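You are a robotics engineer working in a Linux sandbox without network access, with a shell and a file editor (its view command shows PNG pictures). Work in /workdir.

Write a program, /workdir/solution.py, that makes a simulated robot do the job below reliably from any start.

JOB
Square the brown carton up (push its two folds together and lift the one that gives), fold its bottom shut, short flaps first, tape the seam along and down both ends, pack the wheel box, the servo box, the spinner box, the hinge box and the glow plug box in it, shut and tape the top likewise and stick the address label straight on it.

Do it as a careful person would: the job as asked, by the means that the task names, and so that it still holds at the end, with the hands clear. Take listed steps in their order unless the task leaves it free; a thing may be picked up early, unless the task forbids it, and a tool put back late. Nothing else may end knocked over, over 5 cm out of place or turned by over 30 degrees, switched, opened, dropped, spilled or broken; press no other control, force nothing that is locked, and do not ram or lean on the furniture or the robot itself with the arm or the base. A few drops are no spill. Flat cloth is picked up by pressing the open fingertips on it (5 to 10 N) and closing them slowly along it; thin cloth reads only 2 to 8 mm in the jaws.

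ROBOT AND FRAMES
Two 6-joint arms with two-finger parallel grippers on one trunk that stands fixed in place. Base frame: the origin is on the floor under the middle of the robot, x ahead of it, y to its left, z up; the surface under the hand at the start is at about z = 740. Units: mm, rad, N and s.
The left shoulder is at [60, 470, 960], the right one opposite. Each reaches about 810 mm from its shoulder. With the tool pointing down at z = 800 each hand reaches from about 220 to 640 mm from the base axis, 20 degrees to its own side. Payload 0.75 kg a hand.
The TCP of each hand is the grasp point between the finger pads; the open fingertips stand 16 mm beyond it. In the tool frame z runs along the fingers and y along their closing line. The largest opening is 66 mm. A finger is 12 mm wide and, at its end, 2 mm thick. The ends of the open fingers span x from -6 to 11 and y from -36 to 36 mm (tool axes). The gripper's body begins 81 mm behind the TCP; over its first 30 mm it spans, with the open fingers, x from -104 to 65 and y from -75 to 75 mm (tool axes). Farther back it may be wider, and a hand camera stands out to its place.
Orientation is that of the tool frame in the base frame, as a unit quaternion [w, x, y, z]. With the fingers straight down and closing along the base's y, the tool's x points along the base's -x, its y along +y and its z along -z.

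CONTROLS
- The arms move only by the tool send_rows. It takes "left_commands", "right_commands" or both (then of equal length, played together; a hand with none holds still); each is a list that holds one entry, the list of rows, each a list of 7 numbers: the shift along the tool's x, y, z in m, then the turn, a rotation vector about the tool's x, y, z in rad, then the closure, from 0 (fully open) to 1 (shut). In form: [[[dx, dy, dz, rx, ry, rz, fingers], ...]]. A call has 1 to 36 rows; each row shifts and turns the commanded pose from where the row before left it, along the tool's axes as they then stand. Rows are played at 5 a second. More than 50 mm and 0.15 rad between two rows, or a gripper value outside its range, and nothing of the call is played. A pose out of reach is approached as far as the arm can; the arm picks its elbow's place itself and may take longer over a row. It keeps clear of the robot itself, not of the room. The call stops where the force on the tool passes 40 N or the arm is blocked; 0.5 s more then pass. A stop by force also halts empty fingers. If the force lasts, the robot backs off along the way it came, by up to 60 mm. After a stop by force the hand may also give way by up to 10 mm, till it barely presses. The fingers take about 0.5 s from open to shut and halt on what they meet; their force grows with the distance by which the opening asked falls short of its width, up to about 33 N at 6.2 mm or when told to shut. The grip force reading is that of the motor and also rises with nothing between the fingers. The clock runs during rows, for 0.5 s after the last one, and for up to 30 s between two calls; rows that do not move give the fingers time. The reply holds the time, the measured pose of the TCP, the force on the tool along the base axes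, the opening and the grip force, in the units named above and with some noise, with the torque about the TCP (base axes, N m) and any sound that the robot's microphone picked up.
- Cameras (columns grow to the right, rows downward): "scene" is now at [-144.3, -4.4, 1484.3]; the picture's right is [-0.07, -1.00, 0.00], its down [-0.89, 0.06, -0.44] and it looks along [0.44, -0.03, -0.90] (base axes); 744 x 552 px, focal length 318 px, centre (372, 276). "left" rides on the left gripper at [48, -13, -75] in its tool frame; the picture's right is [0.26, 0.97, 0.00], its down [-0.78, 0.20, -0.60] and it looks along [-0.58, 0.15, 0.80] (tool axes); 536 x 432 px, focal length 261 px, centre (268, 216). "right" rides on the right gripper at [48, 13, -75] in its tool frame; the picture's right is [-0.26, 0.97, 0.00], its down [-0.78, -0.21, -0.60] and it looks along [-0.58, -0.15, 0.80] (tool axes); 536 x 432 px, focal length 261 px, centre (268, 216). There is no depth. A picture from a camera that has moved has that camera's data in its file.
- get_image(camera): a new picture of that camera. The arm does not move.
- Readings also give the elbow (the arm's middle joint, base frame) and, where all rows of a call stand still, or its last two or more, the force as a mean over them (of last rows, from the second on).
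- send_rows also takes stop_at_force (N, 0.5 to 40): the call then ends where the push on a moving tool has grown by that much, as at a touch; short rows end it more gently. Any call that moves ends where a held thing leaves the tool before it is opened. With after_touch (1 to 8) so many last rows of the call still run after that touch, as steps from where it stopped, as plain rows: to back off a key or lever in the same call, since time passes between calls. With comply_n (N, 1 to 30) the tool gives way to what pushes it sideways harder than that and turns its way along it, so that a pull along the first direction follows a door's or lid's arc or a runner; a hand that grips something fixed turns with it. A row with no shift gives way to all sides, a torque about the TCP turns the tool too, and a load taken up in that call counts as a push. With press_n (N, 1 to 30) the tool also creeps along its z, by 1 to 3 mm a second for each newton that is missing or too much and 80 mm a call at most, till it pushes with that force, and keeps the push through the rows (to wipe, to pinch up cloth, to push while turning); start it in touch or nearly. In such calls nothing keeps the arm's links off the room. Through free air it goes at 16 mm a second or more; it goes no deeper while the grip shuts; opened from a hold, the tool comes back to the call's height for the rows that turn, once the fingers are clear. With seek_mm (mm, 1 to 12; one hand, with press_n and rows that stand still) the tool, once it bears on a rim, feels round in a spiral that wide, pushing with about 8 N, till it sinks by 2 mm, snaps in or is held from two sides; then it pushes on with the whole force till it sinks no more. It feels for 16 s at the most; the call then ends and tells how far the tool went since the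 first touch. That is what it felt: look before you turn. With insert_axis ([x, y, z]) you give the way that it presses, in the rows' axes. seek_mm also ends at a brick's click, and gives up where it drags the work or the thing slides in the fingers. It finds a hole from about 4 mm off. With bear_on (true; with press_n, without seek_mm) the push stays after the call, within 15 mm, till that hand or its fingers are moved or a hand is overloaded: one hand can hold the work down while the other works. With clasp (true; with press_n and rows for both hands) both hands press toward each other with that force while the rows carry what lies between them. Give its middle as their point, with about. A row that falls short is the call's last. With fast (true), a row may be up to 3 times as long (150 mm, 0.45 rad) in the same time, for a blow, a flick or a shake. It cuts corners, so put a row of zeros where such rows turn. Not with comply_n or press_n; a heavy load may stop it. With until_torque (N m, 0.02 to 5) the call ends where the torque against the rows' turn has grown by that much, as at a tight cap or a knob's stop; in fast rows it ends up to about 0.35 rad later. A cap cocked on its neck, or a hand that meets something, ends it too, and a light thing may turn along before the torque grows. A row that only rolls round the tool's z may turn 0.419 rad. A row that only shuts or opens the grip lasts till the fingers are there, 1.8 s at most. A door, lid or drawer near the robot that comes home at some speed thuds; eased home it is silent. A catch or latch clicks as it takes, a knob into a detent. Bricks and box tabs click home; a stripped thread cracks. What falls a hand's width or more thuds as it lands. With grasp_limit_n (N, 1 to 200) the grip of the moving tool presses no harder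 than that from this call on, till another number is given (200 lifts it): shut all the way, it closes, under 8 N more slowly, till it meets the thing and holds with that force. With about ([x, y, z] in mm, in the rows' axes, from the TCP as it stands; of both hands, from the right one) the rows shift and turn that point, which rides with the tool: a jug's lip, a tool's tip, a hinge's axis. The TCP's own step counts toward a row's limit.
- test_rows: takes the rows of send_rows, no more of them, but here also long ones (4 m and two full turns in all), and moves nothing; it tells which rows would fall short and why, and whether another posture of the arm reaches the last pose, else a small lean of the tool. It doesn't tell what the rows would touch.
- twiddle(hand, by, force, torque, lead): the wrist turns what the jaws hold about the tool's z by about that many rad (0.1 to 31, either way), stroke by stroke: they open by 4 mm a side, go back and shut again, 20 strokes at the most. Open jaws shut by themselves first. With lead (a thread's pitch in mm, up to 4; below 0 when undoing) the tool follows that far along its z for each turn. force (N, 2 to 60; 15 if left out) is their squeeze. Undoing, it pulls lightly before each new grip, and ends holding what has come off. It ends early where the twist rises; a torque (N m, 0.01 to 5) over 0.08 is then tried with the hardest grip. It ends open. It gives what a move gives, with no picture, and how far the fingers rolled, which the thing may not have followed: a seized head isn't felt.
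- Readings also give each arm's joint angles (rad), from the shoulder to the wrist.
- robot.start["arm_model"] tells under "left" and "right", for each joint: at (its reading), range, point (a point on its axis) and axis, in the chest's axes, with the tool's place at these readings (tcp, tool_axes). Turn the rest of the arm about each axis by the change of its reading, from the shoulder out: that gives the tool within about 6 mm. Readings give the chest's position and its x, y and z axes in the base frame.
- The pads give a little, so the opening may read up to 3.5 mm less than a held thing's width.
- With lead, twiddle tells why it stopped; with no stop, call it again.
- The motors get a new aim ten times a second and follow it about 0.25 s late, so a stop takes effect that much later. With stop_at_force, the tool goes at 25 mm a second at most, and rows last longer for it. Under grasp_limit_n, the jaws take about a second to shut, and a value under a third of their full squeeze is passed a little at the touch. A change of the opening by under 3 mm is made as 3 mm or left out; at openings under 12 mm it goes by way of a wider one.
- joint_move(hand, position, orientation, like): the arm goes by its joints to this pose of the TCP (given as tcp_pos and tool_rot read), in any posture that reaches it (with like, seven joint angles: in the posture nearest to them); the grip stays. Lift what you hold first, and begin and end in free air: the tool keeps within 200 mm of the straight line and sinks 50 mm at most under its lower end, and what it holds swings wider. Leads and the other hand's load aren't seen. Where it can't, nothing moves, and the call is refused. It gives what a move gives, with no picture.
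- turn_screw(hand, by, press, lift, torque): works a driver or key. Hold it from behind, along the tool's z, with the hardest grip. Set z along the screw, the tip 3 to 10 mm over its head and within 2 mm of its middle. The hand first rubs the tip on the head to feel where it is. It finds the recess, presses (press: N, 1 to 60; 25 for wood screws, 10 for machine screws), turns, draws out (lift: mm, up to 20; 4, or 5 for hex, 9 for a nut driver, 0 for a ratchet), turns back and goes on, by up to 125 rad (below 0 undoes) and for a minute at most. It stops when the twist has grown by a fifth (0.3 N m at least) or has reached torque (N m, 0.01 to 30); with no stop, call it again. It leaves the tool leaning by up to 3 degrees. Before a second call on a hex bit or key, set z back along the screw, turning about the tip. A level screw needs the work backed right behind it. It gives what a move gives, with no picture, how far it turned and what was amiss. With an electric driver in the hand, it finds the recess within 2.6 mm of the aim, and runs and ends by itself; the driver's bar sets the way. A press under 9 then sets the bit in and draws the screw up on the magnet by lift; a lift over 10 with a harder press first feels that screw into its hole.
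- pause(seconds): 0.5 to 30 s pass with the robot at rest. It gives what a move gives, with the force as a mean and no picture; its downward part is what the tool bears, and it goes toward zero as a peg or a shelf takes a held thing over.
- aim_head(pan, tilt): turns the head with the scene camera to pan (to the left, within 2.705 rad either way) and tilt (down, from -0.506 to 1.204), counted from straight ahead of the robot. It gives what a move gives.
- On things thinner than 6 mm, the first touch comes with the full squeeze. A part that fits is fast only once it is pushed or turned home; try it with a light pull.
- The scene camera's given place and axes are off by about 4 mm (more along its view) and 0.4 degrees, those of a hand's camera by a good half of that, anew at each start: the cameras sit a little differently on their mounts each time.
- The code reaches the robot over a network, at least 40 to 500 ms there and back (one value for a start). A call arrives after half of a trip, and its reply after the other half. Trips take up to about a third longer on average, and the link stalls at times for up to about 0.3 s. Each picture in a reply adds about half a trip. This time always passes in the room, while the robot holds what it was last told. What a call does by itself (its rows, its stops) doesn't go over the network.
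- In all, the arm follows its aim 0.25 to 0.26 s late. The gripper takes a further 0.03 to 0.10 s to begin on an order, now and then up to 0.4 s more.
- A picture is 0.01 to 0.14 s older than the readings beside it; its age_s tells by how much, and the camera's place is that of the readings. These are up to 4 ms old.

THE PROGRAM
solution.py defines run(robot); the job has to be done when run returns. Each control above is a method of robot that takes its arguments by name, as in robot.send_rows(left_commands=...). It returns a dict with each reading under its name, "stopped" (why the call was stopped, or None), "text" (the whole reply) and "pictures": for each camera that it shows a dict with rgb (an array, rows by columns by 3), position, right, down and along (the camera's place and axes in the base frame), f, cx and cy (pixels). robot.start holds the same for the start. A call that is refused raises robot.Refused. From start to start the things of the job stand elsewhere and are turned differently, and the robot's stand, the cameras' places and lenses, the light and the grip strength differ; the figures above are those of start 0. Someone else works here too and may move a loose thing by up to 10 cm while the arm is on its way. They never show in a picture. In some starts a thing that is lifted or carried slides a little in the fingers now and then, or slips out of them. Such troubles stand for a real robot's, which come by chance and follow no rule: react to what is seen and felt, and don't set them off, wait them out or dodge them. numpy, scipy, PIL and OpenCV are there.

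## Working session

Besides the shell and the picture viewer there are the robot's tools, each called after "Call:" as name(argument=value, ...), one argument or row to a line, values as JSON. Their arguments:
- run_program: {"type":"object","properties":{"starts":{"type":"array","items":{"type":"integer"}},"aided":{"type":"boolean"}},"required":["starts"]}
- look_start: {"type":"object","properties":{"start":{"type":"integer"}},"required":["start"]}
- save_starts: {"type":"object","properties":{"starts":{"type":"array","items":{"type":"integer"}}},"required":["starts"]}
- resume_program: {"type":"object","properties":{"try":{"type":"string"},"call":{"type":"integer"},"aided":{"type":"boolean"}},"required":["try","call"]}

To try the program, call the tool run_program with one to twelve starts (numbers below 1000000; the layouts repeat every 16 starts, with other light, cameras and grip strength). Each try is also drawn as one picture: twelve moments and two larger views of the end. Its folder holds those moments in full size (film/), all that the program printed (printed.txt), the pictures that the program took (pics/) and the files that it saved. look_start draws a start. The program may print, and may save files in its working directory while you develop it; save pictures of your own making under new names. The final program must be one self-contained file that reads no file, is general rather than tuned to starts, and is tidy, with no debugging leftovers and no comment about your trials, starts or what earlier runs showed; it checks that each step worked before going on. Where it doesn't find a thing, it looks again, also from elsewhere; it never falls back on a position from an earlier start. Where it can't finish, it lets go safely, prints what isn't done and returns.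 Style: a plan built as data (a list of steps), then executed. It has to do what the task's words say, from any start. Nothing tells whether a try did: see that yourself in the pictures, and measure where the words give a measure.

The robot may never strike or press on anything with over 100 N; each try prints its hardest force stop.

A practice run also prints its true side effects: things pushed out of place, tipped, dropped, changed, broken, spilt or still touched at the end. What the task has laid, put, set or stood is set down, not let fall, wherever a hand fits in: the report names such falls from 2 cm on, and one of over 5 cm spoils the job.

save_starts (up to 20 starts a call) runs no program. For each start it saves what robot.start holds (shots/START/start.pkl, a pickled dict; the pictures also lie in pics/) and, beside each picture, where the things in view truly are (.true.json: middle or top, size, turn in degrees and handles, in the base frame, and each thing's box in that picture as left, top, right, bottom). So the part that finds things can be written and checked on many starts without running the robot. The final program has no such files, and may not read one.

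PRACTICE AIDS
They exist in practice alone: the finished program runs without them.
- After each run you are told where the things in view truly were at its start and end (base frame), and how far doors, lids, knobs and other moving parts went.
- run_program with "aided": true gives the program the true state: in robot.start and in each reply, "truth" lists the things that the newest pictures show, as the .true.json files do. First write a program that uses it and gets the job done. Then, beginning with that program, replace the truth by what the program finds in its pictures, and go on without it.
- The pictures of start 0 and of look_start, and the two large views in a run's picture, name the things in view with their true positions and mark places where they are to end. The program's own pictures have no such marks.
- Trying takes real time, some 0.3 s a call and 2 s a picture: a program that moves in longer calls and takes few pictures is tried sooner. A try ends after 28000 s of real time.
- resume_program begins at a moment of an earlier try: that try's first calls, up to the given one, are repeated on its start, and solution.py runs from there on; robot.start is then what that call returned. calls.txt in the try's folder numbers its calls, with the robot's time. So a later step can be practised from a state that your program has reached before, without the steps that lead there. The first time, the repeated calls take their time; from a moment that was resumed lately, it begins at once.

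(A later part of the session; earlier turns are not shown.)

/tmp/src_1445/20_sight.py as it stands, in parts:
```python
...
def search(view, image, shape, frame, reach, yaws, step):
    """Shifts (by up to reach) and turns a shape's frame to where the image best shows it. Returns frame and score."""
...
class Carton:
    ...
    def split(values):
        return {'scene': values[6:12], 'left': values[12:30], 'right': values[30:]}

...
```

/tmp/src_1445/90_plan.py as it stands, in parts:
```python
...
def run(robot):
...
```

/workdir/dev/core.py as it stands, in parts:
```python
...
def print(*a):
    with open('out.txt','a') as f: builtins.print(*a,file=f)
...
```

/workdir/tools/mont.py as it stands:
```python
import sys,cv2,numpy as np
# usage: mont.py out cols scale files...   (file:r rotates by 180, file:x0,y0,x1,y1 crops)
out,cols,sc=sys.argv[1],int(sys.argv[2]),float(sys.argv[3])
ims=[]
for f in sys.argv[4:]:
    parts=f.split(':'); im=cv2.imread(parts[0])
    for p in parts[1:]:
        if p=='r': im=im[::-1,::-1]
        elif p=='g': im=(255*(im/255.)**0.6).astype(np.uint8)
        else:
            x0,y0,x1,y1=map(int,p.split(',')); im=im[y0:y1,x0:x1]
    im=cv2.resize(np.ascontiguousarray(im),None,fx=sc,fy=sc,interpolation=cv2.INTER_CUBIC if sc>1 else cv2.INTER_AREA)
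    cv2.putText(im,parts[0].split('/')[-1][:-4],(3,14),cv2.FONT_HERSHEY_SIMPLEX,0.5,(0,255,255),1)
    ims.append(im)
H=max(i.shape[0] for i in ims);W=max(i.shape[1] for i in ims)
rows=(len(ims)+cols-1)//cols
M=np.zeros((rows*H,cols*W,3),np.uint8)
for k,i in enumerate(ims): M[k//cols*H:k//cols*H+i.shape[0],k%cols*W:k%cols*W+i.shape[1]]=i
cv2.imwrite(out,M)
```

```bash
cd /workdir; cat src/60_tape.py
```

```text
# ---------------------------------------------------------------- taping

GUN_BALLS = np.array([(-45, 0, 0, 20), (-15, 0, 0, 20), (15, 0, 0, 20), (50, 0, 0, 24), (131, 27, 0, 58),
                      (180, 0, 0, 36), (210, -18, 0, 32), (235, -30, 0, 28)], float)

# The roller's way in the carton's frame: along the seam, height, and the gun's forward lean in degrees.
# It lies inside the carton by as much as the soft arm needs to press the tape on.
TO_THE_FIRST_END = [(-160, 20, 0), (-140, 4, 0), (-134, 11, 0)]
ONTO_THE_TOP = [(-102, 66, 0), (-104, 76, 0), (-104, 76, 0), (-100, 51, 0), (-90, 51, 5), (-75, 51, 10), (-50, 51, 15)]
ALONG_THE_SEAM = [(0, 51, 20), (50, 51, 25), (90, 52, 30), (108, 54, 35), (130, 64, 45), (144, 76, 60), (141, 68, 70)]
TO_THE_SECOND_END = [(136, 45, 84), (128, 45, 84)]
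CUTTING = [(112, 11, 55), (122, 11, 40), (135, 11, 32), (165, 11, 32), (190, 26, 20)]
RETURNING = [(170, 135, 20), (-160, 135, 0)]
SKETCH = (TO_THE_FIRST_END[1:2] + ONTO_THE_TOP[::6] + ALONG_THE_SEAM[3:4] + TO_THE_SECOND_END[:1] + [(100, 18, 84)]
          + CUTTING[2:] + RETURNING)
PRIED = 2.5  # by how much the gun may force the fingers apart
DRIFTS = (8, 15, 0, 8)  # guesses at how far the leaning gun's weight bends the roller aside, unseen by the motors

# Where the tape has to show.
SEAM_SPOTS = grid(range(-95, 96, 19), [0], LONG_HINGE + CARD)
END_SPOTS = np.array([(LENGTH / 2 + CARD, 0, LONG_HINGE - depth) for depth in (9, 18, 27, 36)])


def gun_at(frame, along, height, lean):
    return frame @ tool_at(vec(along, 0, height), np.column_stack([-Z, -X, Y]) @ rot_z(rad(lean)), ROLLER)


def gun_ready(carton):
    """Where the gun hangs nose down beside the carton."""
    return gun_at(carton.base, -160, 215, 0)


def strip(carton, keys, drift=0):
    """The gun's poses along part of a strip. Low down it leans less, to keep the hand above the robot's stand."""
    return [gun_at(carton.frame @ pose(-drift * np.sin(rad(lean)) * Y), along, height,
                   min(lean, np.interp(carton.frame[2, 3] + height - BENCH, (40, 98, 130), (64, 76, 84))))
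            for along, height, lean in keys]


def raising(cell, roll, swivel):
    """The gun's poses as it is tipped up steeply on its nose, so that it does not twist in the fingers, and then
    lifted. A little roll and swivel at the outset lead the wrist past its limits."""
    end, yaw, nose = gun_ready(cell.carton), yaw_of(cell.gun[:3, 0]), apply(cell.gun, NOSE)
    poses = []
    for share in np.linspace(0, 1, 4):
        axes = rot_z(yaw + share * rad(swivel)) @ rot_y(share * PI / 4) @ rot_x(rad(roll) * (1 - share ** 2))
        poses.append(tool_at(nose - 54 * share * heading(yaw), axes, NOSE))
    yaw += rad(swivel)
    first, last, turn = apply(poses[-1], HELD_AT), apply(end, HELD_AT), (yaw_of(end[:3, 2]) - yaw) % (2 * PI)
    too_far = cell.right.outward(cell.gun) * max(0, norm((cell.gun[:3, 3] - cell.right.shoulder)[:2]) - 350)
    for share, dip, rise, drawn_in in ((0, 59, 0, 0.8), (0.1, 62, 0.5, 1), (0.3, 66, 0.9, 1), (0.45, 70, 1, 0.7),
                                       (0.6, 75, 1, 0.4), (0.8, 85, 1, 0.2), (1, 90, 1, 0)):
        axes = rot_z(yaw + share * turn) @ rot_y(rad(dip))
        first[2] = (nose + axes @ (HELD_AT - NOSE))[2]
        place = first + (last - first) * (share ** 1.5, share ** 1.5, rise) - drawn_in * too_far
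        poses.append(tool_at(place, axes, HELD_AT))
    return poses


def gun_grasp(tilt):
    return tool_at(HELD_AT - 16 * Z, tool_axes((np.sin(rad(tilt)), 0, -np.cos(rad(tilt))), y=-Y), 17 * Z)


@motion('right', 50, ('gun handle', 'gun head', 'carton'), tilt=(37, 44, 30), roll=(0, 5, 9), swivel=(10, 30))
def work_with_the_gun(cell, _, tilt, roll, swivel):
    """From where the hand looks at the gun, where it grasps it, how it lifts it, and a sketch of the taping."""
    run = [gun @ gun_grasp(tilt) for gun in raising(cell, roll, swivel) + strip(cell.carton, SKETCH)]
    return [shifted(run[0], cell.gun[:3, :3] @ by) for by in ((-50, -15, 125), (-5, -roll, 60))] + run


def take_gun(cell):
    arm = cell.right

    def gun_stays():
        before = cell.gun
        cell.gun = find_gun(cell.look(arm), (before @ pose(ROLL_MIDDLE), (120, 120)))
        if cell.gun is None:
            cell.gun = before
            cell.see_gun()
        distance, angle = gap(before, cell.gun)
        return distance < 20 and angle < 0.15

    if arm.held:
        cell.put_back(arm)
    cell.see_gun()
    way = cell.approach(work_with_the_gun, gun_stays)[arm]
    cell.move({arm: way.run[1]})
    cell.settle(arm)
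    cell.move({arm: way.run[2]}, speed=90, dwell=1)
    cell.pinch('handle', {arm: 22}, 5)
    home = cell.supposing(gun=cell.gun_place).weigh(
        work_with_the_gun._replace(options=choices(tilt=[way.option['tilt']], roll=(0, 5, 9), swivel=(10, 30))))[1]
    arm.hold('tape gun', gun_grasp(way.option['tilt']), GUN_BALLS, (home[arm] if home else way).run[12:0:-1])
    cell.move({arm: way.run[3:13]}, speed=[100] * 3 + [150] * 7)
    cell.make_sure_of(arm)


def holds_gun(cell):
    """Whether the head sees the gun in the hand, sitting so that it can be worked; notes how it sits there."""
    arm = cell.right
    if not arm.held:
        return False
    view = cell.look()
    view.balls, view.doubtful = [part[:-len(GUN_BALLS)] for part in view.balls], np.zeros_like(view.doubtful)
    gun = find_held_gun(view, arm.at @ inverse(arm.grasp))
    if gun is None:
        return False
    grasp = inverse(gun) @ arm.at
    way_back = [p @ inverse(arm.grasp) @ grasp for p in arm.way_back]
    arm.grasp, arm.way_back = grasp, way_back if arm.ways(way_back) else arm.way_back
    return bool(arm.ways([gun @ grasp for gun in strip(cell.carton, SKETCH)]))


@motion('left', FULL_OPENING, tilt=(50, 42, 34), facing=(1, -1))
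def hold_on_both_flaps(cell, _, tilt, facing):
    axes = tool_axes(-Z - np.tan(rad(tilt)) * X, y=facing * Y)
    return [cell.carton.frame @ tool_at(vec(55, 0, z), axes, TIP - 8.5 * facing * X) for z in (112, 87, 26)]


@motion('left', 0, lean=(0.6, 0.9, 1.2))
def hold_beside_the_seam(cell, _, lean):
    axes = tool_axes((-lean, 1, -1), x=Y)
    return [cell.carton.frame @ tool_at(vec(30, -56, z), axes, TIP - 8.5 * X) for z in (100, 34)]


def tape_seam(cell):
    """The left hand holds the flaps shut while the gun runs up one end, along the seam and down the other end.
    The fingers let the gun twist at little more than the force that the tape needs. So on each end the roller presses
    in by small steps until the tape is heard to take, and keeps pressing further in as it rolls."""
    (left, right), sag = cell.arms, np.zeros(3)

    def roll(keys, speed=35):
        guns = strip(cell.carton, keys, DRIFTS[cell.attempt])
        cell.move({right: [shifted(gun, -sag) @ right.grasp for gun in guns]}, speed)

    def press_on(steps, height, lean):
        girth = right.width
        for along in steps:
            roll([(along, height, lean)])
            if 'rip' in cell.heard or right.width > girth + PRIED:
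                break
        return along

    if cell.attempt and not holds_gun(cell):
        take_gun(cell)
        if not holds_gun(cell):
            raise Trouble('the tape gun does not sit well in the hand')
    holding = cell.approach(hold_on_both_flaps)
    cell.settle(left)
    cell.move(legs(holding, 1), speed=50)
    cell.carton = with_flaps(cell.carton, LONG, 90)
    cell.move({right: gun_ready(cell.carton) @ right.grasp})
    roll(TO_THE_FIRST_END[:1], 120)
    cell.settle(right)
    roll(TO_THE_FIRST_END[1:], 70)
    roll([(press_on(range(-112, -79, 4), 11, 0) + 10, 52, 0)] + ONTO_THE_TOP)
    cell.move({left: shifted(left.goal, vec(0, 20, 60))})
    holding = cell.choose(hold_beside_the_seam)
    cell.swing(holding, {left: 0})
    cell.move(legs(holding, 1), speed=50)
    roll(ALONG_THE_SEAM, 45)
    seam = cell.carton.frame[:3, 0]
    sag = apply(right.at @ inverse(right.grasp), ROLLER) - apply(right.goal @ inverse(right.grasp), ROLLER)
    sag -= seam * (sag @ seam)
    roll(TO_THE_SECOND_END, 20)
    roll([(press_on(range(120, 87, -4), 45, 84) - 10, 11, 84)] + CUTTING, [35] * 4 + [60] * 2)
    cell.move(legs(holding, 0, 1))
    cell.park(left)
    sag = np.zeros(3)
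    roll(RETURNING, 150)
    cell.move({right: gun_ready(cell.carton) @ right.grasp})
    cell.make_sure_of(right)


def shows_tape(view, carton, spots):
    """Whether tape shows, by its redder colour, at those of some spots on the carton that are in view."""
    on, beside = (np.mean([view.at(apply(carton.frame, spots + y * Y), view.redness) for y in offsets], 0)
                  for offsets in ((-12, -7, 7, 12), (-54, -44, 44, 54)))
    seen = view.sees(apply(carton.frame, spots))
    return seen.any() and (on > 1.2 * beside)[seen].all()


def is_taped(cell):
    """Whether the head sees tape all along the seam and down the end that faces it."""
    return shows_tape(carton=cell.see_carton(), view=cell.look(), spots=np.vstack([SEAM_SPOTS, END_SPOTS]))


def hidden_end_is_taped(cell):
    arm, frame = cell.right, cell.carton.frame
    spots = END_SPOTS * (-1, 1, 1)
    target, eyes = apply(frame, spots[1]), apply(frame, [(-250, 70, 130), (-230, 100, 160), (-215, 130, 200)])
    if not cell.visit({arm: [cell.camera_at(arm, eye, target, yaw_of(target - eye) + roll)
                             for eye in eyes for roll in (0, 0.6, -0.6)]}, {arm: FULL_OPENING}):
        raise Trouble("no way is found to look at the carton's hidden end")
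    return shows_tape(cell.look(arm), cell.carton, spots)


def mend_tape(cell):
    """Tapes once more, if a first look has found the hidden end bare."""
    if cell.attempt:
        tape_seam(cell)
        return_gun(cell)


def return_gun(cell):
    if not cell.right.held and not gun_is_back(cell):
        take_gun(cell)
    if cell.right.held:
        holds_gun(cell)
        cell.put_back(cell.right)
    cell.park(cell.right)


def gun_is_back(cell):
    if cell.right.held:
        return False
    cell.see_gun()
    distance, angle = gap(cell.gun_place, cell.gun)
    return distance < 35 and angle < rad(20)
```

```bash
cd /workdir; sed -n '/== 7/,/== 11/p' runs/126_start171/out.txt | cut -c1-200 | awk 'NR<14 || /== 9/{f=1} /== 8/{f=0} f' | head -90; cat runs/126_start171/printed.txt | head
```

```text
== 7 take the tape gun for the bottom (call 111, 238s, cpu 24)
    look v038s 112 
   way work_with_the_gun r {'tilt': 44, 'roll': 0, 'swivel': 30} cost 15.1 slack 0.32 q5 0.34 q3 0.86 {}
    m 113  246s r[ 363 -562  890] e[ 3.  -3.   1.2] 0.8 F[ 6 -4 -2] w50.2 g0
    look v039r 114 
    m 115  248s r[ 403 -541  825] e[ 1.7 -3.2 -0.5] 0.8 F[-4  2  4] w50.2 g0
    m 116  248s r[ 403 -541  825] e[ 4.6 -1.8  1.3] 0.9 F[ 5 -2 -5] w50.2 g0
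    m 117  250s r[ 403 -541  825] e[ 1.4 -0.3  0.3] 0.6 F[ 5 -4 -6] w50.2 g0
    m 118  251s r[ 408 -541  765] e[ 1.6 -0.2  2.4] 0.7 F[-4  1  4] w50.2 g0
    m 119  253s r[ 408 -541  765] e[2.4 0.1 2.2] 0.9 F[-4  1  6] w21.8 g33
    m 121  264s r[ 550 -189 1143] e[ -0.2  -4.7 -13.7] 2.4 F[-10  -4 -10] w21.8 g33
    look v040s 122 
   gun (array([ -0.5,   1.2, -10.2]), array([0. , 1.2, 0. ]))
== 9 put the tape gun back after the bottom (call 154, 331s, cpu 25)
    look v044s 155 
   gun (array([ 0.2, -1.1,  3.7]), array([ 0. , -0.8,  0. ]))
    m 156  333s r[ 547 -194 1143] e[-1.4 -2.2 -3.5] 0.9 F[ 2  1 -4] w21.8 g33
     TEXT 157 ['heard: thud', 'stopped in row 32 (right hand): the held thing left the tool; the commanded pose is now the measured one']
  TROUBLE a move was cut short: stopped in row 32 (right hand): the held thing left the tool; the commanded pose is now the measured one
    m 157  340s r[ 411 -543  771] e[ 34.7 -54.1 197.1] 69.7 F[-3  0 -1] w0.0 g18
    m 160  344s l[ 329  423 1082] e[-0.  -0.3  0. ] 0.0 F[2 0 0] w20.0 g0 r[ 446 -597  968] e[ 0.1 -0.   0.2] 0.2 F[-1  0 -2] w20.0 g0
    m 161  345s l[ 328  423 1142] e[ 0.6 -0.1 -0.2] 0.5 F[-5  1 -6] w20.0 g0
    m 162  347s r[ 458 -586 1140] e[ 2.   0.2 -1.2] 0.3 F[-12   2  -7] w20.0 g0
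    look v045s 163 
    m 164  352s l[ 330  420 1080] e[-2.  -2.1  2.1] 0.7 F[5 0 2] w20.0 g0 r[ 330 -420 1080] e[-0.2  1.   1.9] 0.6 F[6 1 4] w20.0 g0
    look v046s 165 
    m 166  354s r[ 404 -514  956] e[ 0.4 -0.3  0.2] 0.2 F[-7  1 -1] w66.0 g0
    look v047r 167 
    m 168  356s r[ 424 -589  956] e[ 0.6 -0.7  1.4] 0.3 F[-7  2 -1] w66.0 g0
    look v048r 169 
    m 170  360s r[ 444 -447  956] e[ 2.2 -0.8  1. ] 0.4 F[-6 -1 -1] w66.0 g0
    look v049r 171 
  TROUBLE the tape gun is not to be seen
    look v050s 172 
    m 173  362s r[ 330 -420 1080] e[ 2.3 -0.1  1.7] 0.6 F[6 0 2] w66.0 g0
    look v051s 174 
    m 175  364s r[ 404 -514  956] e[0.2 0.6 1.4] 0.2 F[-7  0 -1] w66.0 g0
    look v052r 176 
    m 177  366s r[ 424 -589  956] e[ 0.5  1.  -0.3] 0.3 F[-8  1  0] w66.0 g0
    look v053r 178 
    m 179  370s r[ 444 -447  956] e[ 1.7  0.4 -0.3] 0.5 F[-2  0  0] w66.0 g0
    look v054r 180 
  TROUBLE the tape gun is not to be seen
    look v055s 181 
    m 182  372s r[ 330 -420 1080] e[-1.1 -0.1  1.5] 0.7 F[7 1 4] w66.0 g0
    look v056s 183 
    m 184  374s r[ 404 -514  956] e[-0.9  0.3  1.3] 0.3 F[-8  1 -2] w66.0 g0
    look v057r 185 
    m 186  376s r[ 424 -589  956] e[0.4 0.7 0.1] 0.3 F[-8  3 -1] w66.0 g0
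    look v058r 187 
    m 188  380s r[ 444 -447  956] e[ 2.6  0.8 -0.4] 0.5 F[-6  0 -1] w66.0 g0
    look v059r 189 
  TROUBLE the tape gun is not to be seen
    look v060s 190 
    m 191  382s r[ 330 -420 1080] e[0.3 0.1 1.2] 0.6 F[6 1 3] w66.0 g0
    look v061s 192 
    m 193  384s r[ 404 -514  956] e[ 1.  -1.5 -0.7] 0.5 F[-8  0 -1] w66.0 g0
    look v062r 194 
    m 195  386s r[ 424 -589  956] e[ 0.8  1.  -1.4] 0.3 F[-8  2 -1] w66.0 g0
    look v063r 196 
    m 197  390s r[ 444 -447  956] e[ 3.3  0.6 -0.7] 0.5 F[ 1 -1  2] w66.0 g0
    look v064r 198 
  TROUBLE the tape gun is not to be seen
    look v065s 199 
    m 200  392s r[ 330 -420 1080] e[0.5 1.  0.6] 0.7 F[7 2 4] w66.0 g0
    look v066s 201 
    m 202  394s r[ 404 -514  956] e[0.2 0.1 0.9] 0.4 F[-8  1 -2] w66.0 g0
    look v067r 203 
    m 204  396s r[ 424 -589  956] e[ 0.9  0.4 -0.3] 0.3 F[-8  2  0] w66.0 g0
    look v068r 205 
    m 206  400s r[ 444 -447  956] e[ 2.   0.5 -0.2] 0.5 F[-5  0 -1] w66.0 g0
    look v069r 207 
  TROUBLE the tape gun is not to be seen
    look v070s 208 
    m 209  402s r[ 330 -420 1080] e[-1.   0.6  0.2] 0.6 F[6 1 3] w66.0 g0
    look v071s 210 
    m 211  404s r[ 404 -514  956] e[ 1.9 -1.3 -0.6] 0.5 F[-7  1 -2] w66.0 g0
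    look v072r 212 
    m 213  406s r[ 424 -589  956] e[ 1.3  1.8 -2.2] 0.4 F[-7  2 -1] w66.0 g0
    look v073r 214 
    m 215  410s r[ 444 -447  956] e[ 1.6 -0.  -1.8] 0.5 F[-4  0  0] w66.0 g0
    look v074r 216 
  TROUBLE the tape gun is not to be seen
    look v075s 217 
    m 218  412s r[ 330 -420 1080] e[ 0.5 -0.3 -1.5] 0.7 F[6 1 4] w66.0 g0
    look v076s 219 
    m 220  414s r[ 404 -514  956] e[1.6 1.9 0.2] 0.6 F[-7  0  0] w66.0 g0
    look v077r 221 
    m 222  417s r[ 424 -589  956] e[-0.3  0.3 -1.2] 0.1 F[-8  2 -2] w66.0 g0
    look v078r 223 
```

```bash
cd /workdir; cat src/30_finders.py src/40_cell.py
```

```text
# ---------------------------------------------------------------- the boxes, the tape gun and the label

FRONT_EDGE, LEFT_EDGE, LEAFLET_FOOT = -170, 595, 145  # in the mat's frame

BOXES = {'hinge box': (vec(58, 40, 20), 45), 'glow plug box': (vec(56, 36, 22), 3), 'wheel box': (vec(92, 50, 26), 138),
         'servo box': (vec(62, 45, 30), 223), 'spinner box': (vec(56, 42, 40), 20)}  # size and hue

# The gun's frame lies in its handle: x toward the roller, y toward the roll, z up as it lies on the bench.
ROLL_MIDDLE, ROLLER, NOSE, HELD_AT = vec(131, 27.3, 0), vec(237, -32, 0), vec(245, -34, -29), vec(61, 0, 0)
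RIM = np.array([heading(a) for a in np.arange(32) * PI / 16])
TAPE = np.array([np.vstack([rim - 25 * Z, rim + 23 * Z])  # on the roll, and from there round the roller
                 for rim in (ROLL_MIDDLE + 53.3 * RIM, np.vstack([ROLLER + 11 * RIM[1:], (178, 53, 0)]))])
HANDLE = np.array([[(x, s * y, k * z) for x in (-56, 70) for s in (1, -1) for k in (1, -1)
                    for y, z in ((10.5, 11.4), (6.5, 16.4))]])
GUN_HEIGHT = 29.0

# The label's frame lies in its middle, x toward its printed header.
LABEL_HALF, FEEDER_HEIGHT = vec(57, 38, 0), 74.0
LABEL_WHITE = cuboid((-57, -38, 0), (42.5, 38, 0))[None]
FEEDER = cuboid((-24, -58, -FEEDER_HEIGHT), (84, 58, -1.5))[None]


def densest(view, image, region, height, blur):
    """Where in a region (frame, half sizes) an image is fullest at some height over the bench, and how full."""
    frame, half = region
    xs, ys = (np.arange(-h, h + 1, 3) for h in half)
    points = apply(frame, grid(xs, ys)).reshape(len(xs), len(ys), 3) * (1, 1, 0) + (BENCH + height) * Z
    plan = cv2.GaussianBlur(view.at(points, image) * view.sees(points), (0, 0), blur / 3)
    return points.reshape(-1, 3)[plan.argmax()], plan.max()


def filled(view, image, middle, radius):
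    """The convex patch that the image's marks span within some distance of a point, and its middle at that height."""
    patch = np.zeros(image.shape, np.uint8)
    size = view.focal * radius / ((middle - view.eye) @ view.pose[:3, 2])
    cv2.circle(patch, view.project(middle).astype(int).tolist(), int(size), 1, -1)
    _, parts, stats, _ = cv2.connectedComponentsWithStats(patch * (image > 0.5))
    areas = stats[1:, cv2.CC_STAT_AREA]
    patch[:] = 0
    if len(areas):
        large = np.isin(parts, 1 + np.flatnonzero(areas > 0.1 * areas.max()))
        cv2.fillConvexPoly(patch, cv2.convexHull(cv2.findNonZero(np.uint8(large))), 1)
        middle = view.onto(np.argwhere(patch).mean(0)[::-1] + 0.5, middle[2])
    return cv2.GaussianBlur(np.float32(patch), (0, 0), 0.7), middle


def find_box(view, name, region, mat):
    """A box's frame on the bench and its size as it lies (length, width, height), or None."""
    size, hue = BOXES[name]
    image = view.tint(hue, 8, 0.28, 0.42) if hue < 90 else view.tint(hue, 20, 0.18, 0.3)
    places = apply(inverse(mat), view.onto(np.indices(image.shape[::-1]).T + 0.5, BENCH + size[2]))
    image[(places[..., 0] < FRONT_EDGE - size[2]) | (places[..., 1] > LEFT_EDGE - 10)] = 0
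    if hue > 200:
        on_mat = (view.covered_by(apply(mat, MAT * 1.04), 4) > 0) & (image > 0.5)
        if on_mat.any():
            image[on_mat & (view.saturation < 1.45 * min(np.median(view.saturation[on_mat]), 0.45))] = 0
    middle, fullness = densest(view, image, region, size[2] * 0.7, 14)
    if fullness < 0.12:
        return None
    middle = filled(view, image, middle, 0.8 * norm(size))[1]
    image, middle = filled(view, image, middle, 0.5 * norm(size) + 18)
    results = []
    for order, handicap in (((0, 1, 2), 0), ((0, 2, 1), 0.15), ((1, 2, 0), 0.15)):
        lie = size[list(order)]
        shape = cuboid(lie * (-0.5, -0.5, 0), lie * (0.5, 0.5, 1))[None]
        rough, _ = search(view, image, shape, on_bench(*middle[:2], 0), 21, rad(np.arange(0, 180, 10)), 3)
        plan, support = fit([(view, image)], lambda p: apply(on_bench(*p), shape),
                            plan_of(rough), (10, 10, 0.2), (6, 3))
        results.append((support - handicap, on_bench(*plan), lie))
        if results[0][0] > 0.75:
            break
    support, frame, lie = max(results, key=lambda result: result[0])
    surprising = view.arm and norm(frame[:2, 3] - region[0][:2, 3]) > 10  # from close by, glare can mislead
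    return (frame, lie) if support > (0.56 if surprising else 0.45) else None


def lies_inside(view, name, carton):
    """Whether a box shows in the open carton. Those that are near the card's hue have a stronger colour than it."""
    size, hue = BOXES[name]
    floor = apply(carton.base, grid(range(-100, 101, 5), range(-65, 66, 5), 10))
    card = np.median(view.at(floor, view.saturation)[view.at(floor, cardlike(view)) > 0.5])
    image = view.tint(hue, 8, 1.25 * card, 1.45 * card) if hue < 90 else view.tint(hue, 20, 0.18, 0.3)
    return densest(view, image * (view.light > 0.25), (carton.base, (96, 62)), size[2] + 5, 14)[1] > 0.15


def gun_sights(view):
    return [(view, edges_in(view.tint(31, 9, 0.5, 0.75))), (view, edges_in(view.tint(217, 18, 0.15, 0.4)))]


def find_gun(view, region):
    """The frame of the tape gun as it lies on the bench, or None."""
    hub, fullness = densest(view, view.tint(217, 18, 0.45, 0.65), region, 52, 24)
    if fullness < 0.4:
        return None
    blue, yaws = view.tint(217, 18, 0.2, 0.4), rad(np.arange(-180, 180, 3))
    frames = [tool_at(hub - 23 * Z, rot_z(yaw), ROLL_MIDDLE) for yaw in yaws]
    spine = np.array([apply(frame, grid(range(-40, 61, 5), [0], 14)) for frame in frames])
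    rough = plan_of(frames[np.argmax((view.at(spine, blue) * view.sees(spine)).sum(1))])

    def model(plan):
        frame = shifted(on_bench(*plan), GUN_HEIGHT * Z)
        return [(view.pose, apply(frame, TAPE[:1])), (view.pose, apply(frame, HANDLE))]

    plan, counts = adjust(gun_sights(view), model, rough, vec(20, 20, 0.1), (16, 8, 4, 3) if view.arm else (5, 3, 2))
    if (counts[:, 0] < np.maximum(0.35 * counts[:, 1], 12)).any():
        return None
    return shifted(on_bench(*plan), GUN_HEIGHT * Z)


def find_held_gun(view, frame):
    """The frame of the tape gun in the hand, given where it would be had it not slid or twisted, or None."""
    def placed(values):
        return frame @ pose(HELD_AT + values[:3], rot_y(values[3])) @ pose(-HELD_AT)

    def model(values):
        return [(view.pose, apply(placed(values), part)) for part in (TAPE, HANDLE)]

    fits = (adjust(gun_sights(view), model, vec(0, 0, 0, twist), vec(1.5, 3, 8, 0.1), (8, 4, 3))
            for twist in rad([0, -9, 9, -18, 18]))
    values, counts = max(fits, key=lambda found: found[1][:, 0].sum())
    return placed(values) if counts[0, 0] > max(0.3 * counts[0, 1], 40) else None


def whitish(view):
    return np.float32(ramp(view.light, 1.05, 1.55) * ramp(view.saturation, 0.3, 0.2))


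def find_label(view, region):
    """The frame of the label as it lies on its feeder, or None."""
    dark, white = np.float32(ramp(view.light, 0.9, 0.6)), whitish(view)
    size = int(view.focal * 16 / norm(region[0][:3, 3] - view.eye)) // 2 * 2 + 1
    white = cv2.morphologyEx(white, cv2.MORPH_CLOSE, np.ones((size, size), np.uint8))
    middle, fullness = densest(view, white, region, FEEDER_HEIGHT, 24)
    if fullness < 0.5:
        return None
    rough, _ = search(view, white, LABEL_WHITE, pose(middle), 36, rad(np.arange(-36, 37, 4)), 3)

    def model(plan):
        frame = shifted(on_bench(*plan), FEEDER_HEIGHT * Z)
        return [(view.pose, apply(frame, LABEL_WHITE)), (view.pose, apply(frame, FEEDER))]

    sights = [(view, edges_in(white)), (view, edges_in(dark))]
    plan, counts = adjust(sights, model, plan_of(rough), vec(10, 10, 0.1), (8, 4, 3) if view.arm else (4, 2))
    return shifted(on_bench(*plan), FEEDER_HEIGHT * Z) if counts[0, 0] > max(0.6 * counts[0, 1], 20) else None
# ---------------------------------------------------------------- the robot with what it knows of the bench

HEAD_PAN, HEAD_TILT = -0.1, 0.9

# From where (x, y, z) a hand's camera looks at which point (x, y) of the mat, y toward the arm's own side, and
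# the camera's roll in degrees. They differ so that every joint's zero shows.
OUTLOOKS = [(-110, 150, 290, 30, 50, -160), (-180, 330, 310, -90, 200, -140), (-40, 340, 230, -90, 90, -70),
            (-170, 190, 240, -10, 80, -50), (-130, 190, 280, -40, 190, 50), (-110, 120, 300, -50, 30, 80),
            (-170, 350, 270, 10, 200, 70), (-30, 380, 280, 10, 30, 120)]


class Cell(Body):
    """Looks for the things of the job and remembers where they are."""

    def __init__(self, robot):
        super().__init__(robot)
        self.mounts = {arm: View(robot.start['pictures'][arm.side], arm).mount for arm in self.arms}
        self.head_errors = np.zeros(6)
        self.greys = {}
        self.doubtful = self.mat = self.carton = self.gun = self.gun_place = self.label = self.label_on_top = None
        self.boxes = {}  # those on the bench: frame and size as they lie
        self.attempt = 0  # how often the present step has failed

    @property
    def taping_place(self):
        """Where the right arm can run the gun over the carton, clear of the leaflet and of the bench's front edge."""
        return vec(np.clip(380, self.mat[0, 3] - 85, self.mat[0, 3] - 20), -92, rad(140))

    @property
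    def packing_place(self):
        """Where the left arm can reach all over the carton's floor."""
        x, shoulder = np.clip(355, self.mat[0, 3] - 85, self.mat[0, 3] - 20), self.left.shoulder
        return vec(x, shoulder[1] - np.sqrt(540 ** 2 - (x - shoulder[0]) ** 2), rad(67))

    def leaflet(self, thickness):
        return block((0, -210, 0), (thickness, 210, 320), self.mat @ pose((LEAFLET_FOOT, 20, 0), rot_y(0.42)))

    def surroundings(self):
        known = super().surroundings()
        if self.mat is not None:
            known['leaflet'] = self.leaflet(80)
            known['wall'] = block((275, -1500, 0), (600, 1500, 1500), self.mat)
            known['side table'] = block((-400, -1400, 0), (300, -660, 110), self.mat)
        if self.carton:
            known['carton'] = self.carton.bounds
        if self.gun is not None and self.right.held != 'tape gun':
            known['gun handle'] = block((-58, -12, -GUN_HEIGHT), (80, 12, 18), self.gun)
            known['gun head'] = block((76, -46, -GUN_HEIGHT), (250, 82, 27), self.gun)
        if self.label is not None:
            known['feeder'] = block(FEEDER[0, 0], FEEDER[0, -1], self.label)
            known['label'] = block(-LABEL_HALF - Z, LABEL_HALF + Z, self.label)
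        for name, (frame, lie) in self.boxes.items():
            if name != self.left.held:
                known[name] = block(lie * (-0.5, -0.5, 0), lie * (0.5, 0.5, 1), frame)
        return known

    def look(self, arm=None):
        """A view from an arm's camera, or from the head."""
        camera, self.trail = arm.side if arm else 'scene', []
        picture = self.call('get_image', camera=camera)['pictures'][camera]
        centres, radii = zip(*(each.balls(each.joints) for each in self.arms))
        view = View(picture, arm, (np.vstack(centres), np.concatenate(radii)))
        if self.mat is not None:
            view.screens = (STAND, self.leaflet(20))
        if not arm:
            view.pose = view.placed(self.head_errors)
            view.doubtful = view.doubtful if self.doubtful is None else self.doubtful
        return view.balance(self.greys[camera]) if camera in self.greys else view

    def camera_at(self, arm, eye, target, roll):
        """The tool pose from which the hand's camera looks at a target."""
        return pose(eye, tool_axes(target - eye, y=heading(roll))) @ inverse(self.mounts[arm])

    def park(self, *arms):
        """Takes empty hands up and to the sides, out of the head's view of the bench."""
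        spots = {arm: vec(330, -arm.sign * 420, 1080) for arm in arms or self.arms if not arm.held}
        self.visit({arm: [pose(spot, tool_axes(-Z, x=x)) for x in (-X, arm.sign * Y, X)]
                    for arm, spot in spots.items() if norm(arm.goal[:3, 3] - spot) > 5})

    def hands_are_clear(self):
        return all(not arm.held and min(self.gaps(arm, arm.joints[None], None, self.obstacles(), ()).values()) > 30
                   for arm in self.arms)

    def find(self, name, finder, arm, near):
        """What a finder makes of the head's view; failing that, with the hands out of the way; failing that, of an
        arm's views from several sides of a point."""
        def views():
            yield self.look()
            self.park()
            yield self.look()
            toward = yaw_of(arm.shoulder - near)
            for turn in (0, 0.8, -0.8):
                eye = near + 130 * heading(toward + turn) + 300 * Z
                if not arm.held and self.visit({arm: [self.camera_at(arm, eye, near, toward + turn + roll)
                                                      for roll in (PI, 2, -2, 0)]}, {arm: FULL_OPENING}):
                    yield self.look(arm)

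        for view in views():
            found = finder(view)
            if found is not None:
                return found
        raise Trouble(f'the {name} is not to be seen')

    def see_carton(self, *others):
        """Finds the carton, which is about as it is taken to be, or in one of some other states."""
        self.carton = self.find('carton', lambda view: find_carton(view, (self.carton, *others)),
                                self.right, self.carton.base[:3, 3])
        return self.carton

    def carton_stays(self):
        """Whether the carton is still where it was last seen; if not, it is found again."""
        seen = self.carton.fitted(self.look())
        distance, angle = gap(seen.frame, self.carton.frame)
        if seen.support > 0.55 and distance < 7 and angle < 0.07:
            return True
        self.park()
        self.see_carton()
        return False

    def box_in(self, view, name, region):
        if self.carton:
            view.doubtful = np.maximum(view.doubtful, view.covered_by(self.carton.shape, 3))
        return find_box(view, name, region, self.mat)

    def see_box(self, name, view=None):
        region = self.mat @ pose((60, 200, 0)), (260, 420)
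        self.boxes[name] = (view and self.box_in(view, name, region)) or self.find(
            name, lambda seen: self.box_in(seen, name, region), self.left, apply(self.mat, (0, 380, 0)))

    def see_gun(self):
        def anywhere(view):
            found = (find_gun(view, (self.mat @ pose((60, y, 0)), (230, 170))) for y in (-440, -600, -250, -60))
            return next((frame for frame in found if frame is not None), None)

        self.gun = self.find('tape gun', anywhere, self.right, apply(self.mat, (90, -440, 0)))

    def see_label(self):
        region = self.mat @ pose((120, -320, 0)), (170, 100)
        self.label = self.find('label', lambda view: find_label(view, region), self.right, region[0][:3, 3])

    def approach(self, action, stays=None, **details):
        """Swings to the start of the best ways and looks whether the thing to be handled (the carton, unless another
        look is given) stays where it was. Plans anew if not. Returns the ways, with their runs brought up to date."""
        for _ in range(3):
            ways, self.trail = self.choose(action, **details), []
            self.swing(ways, dict.fromkeys(ways, action.width))
            if (stays or self.carton_stays)():
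                if any(gap(arm.goal, way.run[0])[0] > 30 for arm, way in ways.items()):
                    self.swing(ways, dict.fromkeys(ways, action.width))
                ways = {arm: way._replace(run=action.make(self, arm, **way.option)) for arm, way in ways.items()}
                if all(arm.ways(way.run) for arm, way in ways.items()):
                    return ways
        raise Trouble(f'the {action.touched[0]} keeps turning up elsewhere')


def survey(cell):
    """Finds the mat and the flat carton, and calibrates the cameras and arms by them."""
    for arm in cell.arms:
        cell.anchor(arm)
    cell.call('aim_head', pan=HEAD_PAN, tilt=HEAD_TILT)
    cell.park()
    scene = cell.look()
    cell.greys['scene'] = bench_grey([scene])
    cell.mat = find_mat(scene.balance(cell.greys['scene']))
    cell.carton = Carton('lying', plan_of(cell.mat), FLAT)
    if cell.carton.sought(scene).support < 0.5:
        raise Trouble('the flat carton is not to be seen')
    cell.carton = cell.carton.sought(scene)
    views = []
    for x, y, z, to_x, to_y, roll in OUTLOOKS:
        x = max(x, 235 - cell.mat[0, 3])  # nearer than that, a hand would meet its own shoulder
        spots = {arm: [cell.camera_at(arm, apply(cell.mat, (x, -arm.sign * y, z)),
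                                      apply(cell.mat, (to_x, -arm.sign * to_y, 0)), -arm.sign * rad(roll))]
                 for arm in cell.arms}
        views += [cell.look(arm) for arm in cell.visit(spots)]
    for arm in cell.arms:
        cell.greys[arm.side] = bench_grey([view for view in views if view.arm is arm])
    views = [scene] + [view.balance(cell.greys[view.arm.side]) for view in views]
    cell.mat, errors, agreeing = calibrate(views, cell.mat, cell.carton.plan)
    if agreeing['scene'] < 80 or min(agreeing[arm.side] for arm in cell.arms) < 400:
        raise Trouble('the cameras do not agree on the mat')
    cell.head_errors = errors['scene']
    for arm in cell.arms:
        arm.errors = errors[arm.side]
    cell.park()


def find_things(cell):
    """Finds the things of the job, and notes what else looks like card to the head."""
    scene = cell.look()
    cell.see_carton()
    for name in BOXES:
        cell.see_box(name, scene)
    cell.see_gun()
    cell.gun_place = cell.gun
    cell.see_label()
    drawings = (cardlike(scene) > 0.3) & (scene.covered_by(cell.carton.shape, 4) == 0)
    drawings &= scene.covered_by(apply(cell.leaflet(20)[0], SIGNS * cell.leaflet(20)[1])[None]) > 0
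    cell.doubtful = np.float32(cv2.dilate(np.uint8(drawings), np.ones((7, 7), np.uint8)))
```

```bash
cd /workdir/runs/126_start171; python3 ../../tools/mont.py /workdir/v/w.png 2 1.3 v038s.png:340,160,744,480 v046s.png:340,160,744,480 v047r.png v049r.png
```

```text
(no output)
```

View /workdir/v/w.png

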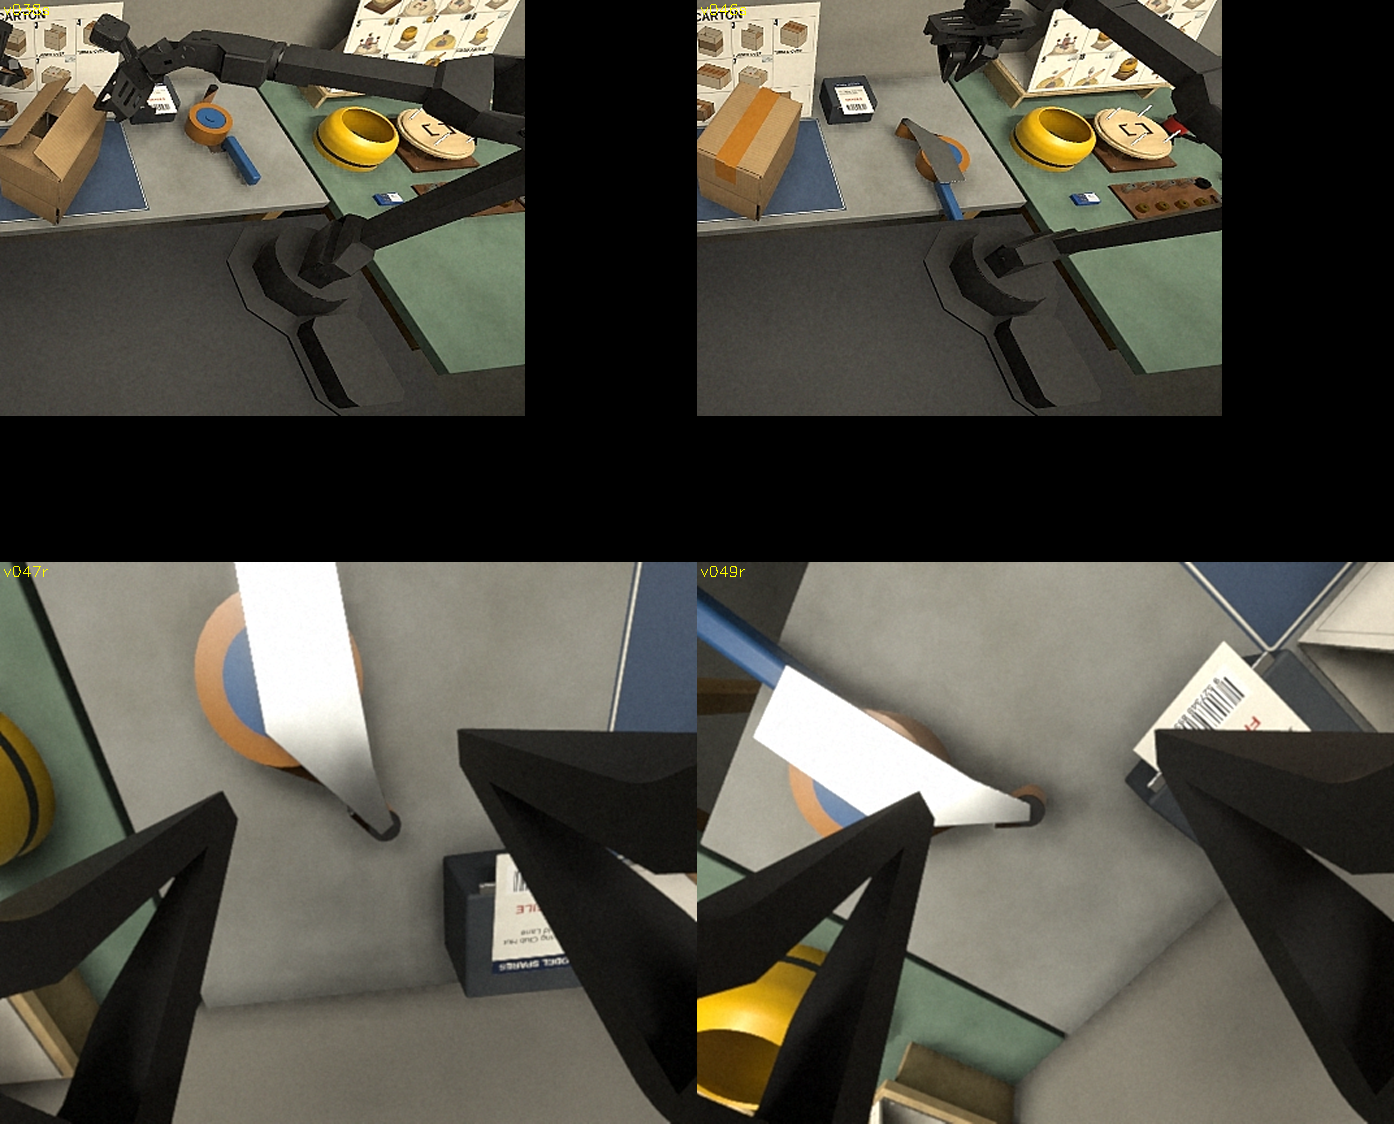

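```bash
cd /workdir; python3 - <<'E'
import glob,re
for d in sorted(glob.glob('runs/*_start*')):
    n=int(d.split('/')[1][:3])
    if n<64: continue
    try: L=open(d+'/out.txt').read().split('\n')
    except: continue
    step=''
    for i,l in enumerate(L):
        if l.startswith('== '): step=l[3:40]; s0=i
        if 'TEXT' in l and 'left the tool' in l and ('gun' in step or 'tape' in step):
            m=[x for x in L[i:i+4] if x.startswith('    m')]
            prev=[x for x in L[:i] if x.startswith('    m') and ' r[' in x][-1]
            print(d[5:],step[:28],'|',re.search(r'row \d+',l)[0],'thud' in l,'|',m and m[0][10:75],'| prev',prev[-12:])
E
```

```text
064_start1 22 put the tape gun back aft | row 34 False |  823s r[ 428 -574  764] e[ 23.6 -13.4 195.6] 51.0 F[-4  1 -2] w0. | prev -3 -7] w21.9
070_start27 8 tape the bottom (call 124, | row 16 True |  341s r[ 403 -548  770] e[ 63.  115.5 378.5] 140.8 F[ 0 -1  0] w0 | prev  4  1] w22.3
088_start49 7 take the tape gun for the  | row 10 False |  199s r[ 539 -197 1152] e[-116.6 -386.  -305.5] 145.7 F[1 0 1] w0 | prev 3] w22.0 g23
093_start68 22 tape the top (call 319, 6 | row 7 False |  694s l[379 -20 906] e[ 2.4  9.1 38.4] 55.9 F[0 0 0] w0.0 g20 | prev 1] w21.6 g27
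096_start84 7 take the tape gun for the  | row 6 False |  273s r[ 529 -202 1151] e[ -11.8 -423.3 -311.5] 142.2 F[ 4 -2  0] | prev 4] w22.6 g22
096_start95 21 take the tape gun for the | row 18 False |  747s r[ 530 -204 1152] e[ -49.  -303.1 -164.5] 166.3 F[-4  0 -1] | prev 5] w23.5 g26
104_start102 7 take the tape gun for the  | row 10 False |  289s r[ 537 -196 1141] e[ -22.4 -481.3 -263. ] 129.1 F[ 4 -1  0] | prev 4] w22.0 g33
112_start136 9 put the tape gun back afte | row 24 True |  340s r[ 463 -523  769] e[ 23.4 -24.5 308. ] 91.4 F[-4  1 -4] w0. | prev 0] w21.7 g32
112_start140 7 take the tape gun for the  | row 10 False |  253s r[ 581 -201 1143] e[ -66.9 -385.6 -280. ] 144.7 F[ 2 -1  1] | prev 4] w22.4 g33
115_start140 7 take the tape gun for the  | row 1 False |  253s r[ 507 -576  841] e[ -5.   11.1 -20. ] 8.5 F[ 0  1 -1] w0.0 | prev -5] w11.6 g0
117_start148 7 take the tape gun for the  | row 9 False |  270s r[ 540 -191 1141] e[ -10.4 -436.8 -275.4] 142.7 F[ 1 -1  0] | prev 4] w22.1 g33
119_start158 23 put the tape gun back aft | row 31 True |  741s r[ 516 -492  774] e[-23.1 -51.5 207.8] 74.6 F[4 0 2] w0.0 g | prev 0] w21.9 g32
126_start171 9 put the tape gun back afte | row 32 True |  340s r[ 411 -543  771] e[ 34.7 -54.1 197.1] 69.7 F[-3  0 -1] w0. | prev 4] w21.8 g33
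```

```bash
cd /workdir/runs; python3 - <<'E'
import re,glob,subprocess
fs=[]
for d in ('064_start1','070_start27','093_start68','096_start95','112_start136','119_start158','104_start102','117_start148'):
    L=open(d+'/out.txt').read().split('\n')
    i=next(i for i,l in enumerate(L) if 'TEXT' in l and 'left the tool' in l and 'right hand' in l)
    v=[m[1] for l in L[i:] for m in [re.search(r'look (v\d+s)',l)] if m]
    print(d,v[:3])
    if v: 
        f=f'{d}/{v[min(1,len(v)-1)] if d[:3] not in ("104","117") else v[0]}.png'
        subprocess.run(['cp',f,f'/tmp/{d}.png']); fs.append(f'/tmp/{d}.png:380,170,744,420')
subprocess.run(['python3','/workdir/tools/mont.py','/workdir/v/w.png','4','1.1']+fs)
E
```

```text
064_start1 ['v094s', 'v095s', 'v096s']
070_start27 []Traceback (most recent call last):
  File "<stdin>", line 5, in <module>
StopIteration
```

View /workdir/v/w.png

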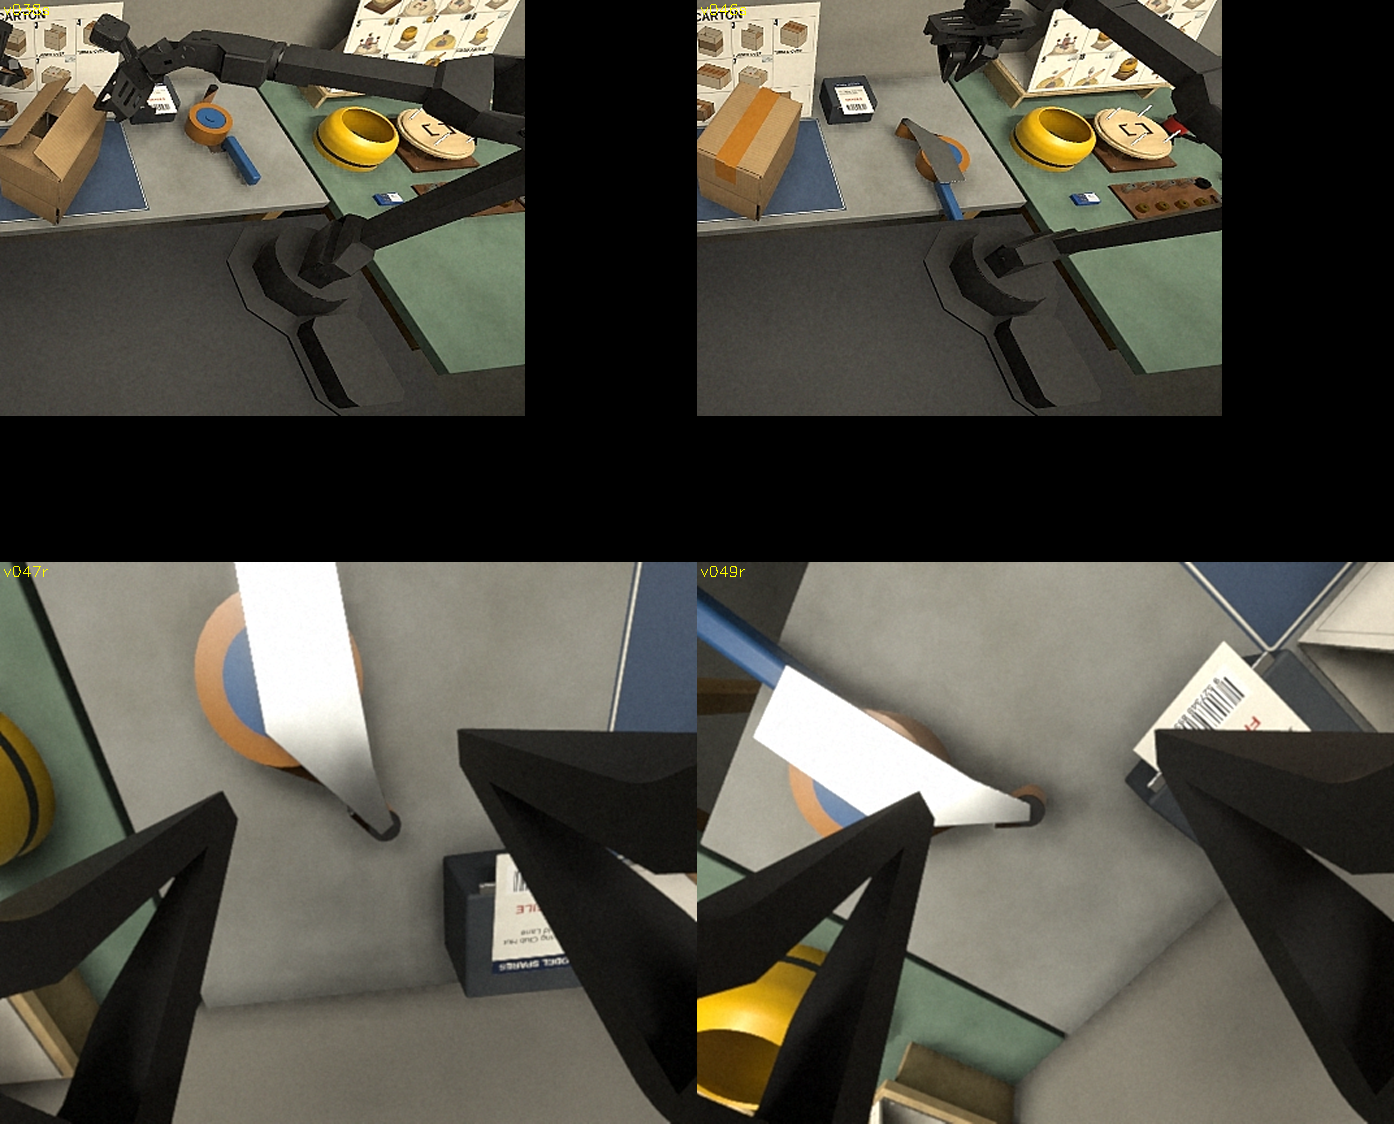

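```bash
cd /workdir/runs; python3 - <<'E'
import re,glob,subprocess
fs=[]
for d in ('064_start1','093_start68','096_start95','112_start136','119_start158','104_start102','117_start148','112_start140'):
    L=open(d+'/out.txt').read().split('\n'); step=''
    for i,l in enumerate(L):
        if l.startswith('== '): step=l
        if 'TEXT' in l and 'left the tool' in l and 'tape' in step: break
    v=[m[1] for l in L[i:] for m in [re.search(r'look (v\d+s)',l)] if m]
    print(d,v[:3],L[i][:150])
    if v: 
        f=f'{d}/{v[min(1,len(v)-1)] if d[:3] not in ("104","117") else v[0]}.png'
        subprocess.run(['cp',f,f'/tmp/{d}.png']); fs.append(f'/tmp/{d}.png:380,170,744,420')
subprocess.run(['python3','/workdir/tools/mont.py','/workdir/v/w2.png','4','1.1']+fs)
E
```

```text
064_start1 ['v094s', 'v095s', 'v096s']      TEXT 335 ['stopped in row 34 (right hand): the held thing left the tool; the commanded pose is now the measured one']
093_start68 ['v081s', 'v082s', 'v083s']      TEXT 332 ['stopped in row 7 (left hand): the held thing left the tool; the commanded pose is now the measured one']
096_start95 ['v074s', 'v075s', 'v079s']      TEXT 289 ['stopped in row 18 (right hand): the held thing left the tool; the commanded pose is now the measured one']
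112_start136 ['v045s', 'v046s', 'v050s']      TEXT 159 ['heard: thud', 'stopped in row 24 (right hand): the held thing left the tool; the commanded pose is now the measured one']
119_start158 ['v085s', 'v086s', 'v090s']      TEXT 334 ['heard: thud, thud', 'stopped in row 31 (right hand): the held thing left the tool; the commanded pose is now the measured one']
104_start102 ['v037s', 'v039s', 'v040s']      TEXT 133 ['stopped in row 10 (right hand): the held thing left the tool; the commanded pose is now the measured one']
117_start148 ['v039s', 'v041s', 'v042s']      TEXT 122 ['stopped in row 9 (right hand): the held thing left the tool; the commanded pose is now the measured one']
112_start140 ['v039s', 'v041s', 'v042s']      TEXT 117 ['stopped in row 10 (right hand): the held thing left the tool; the commanded pose is now the measured one']
```

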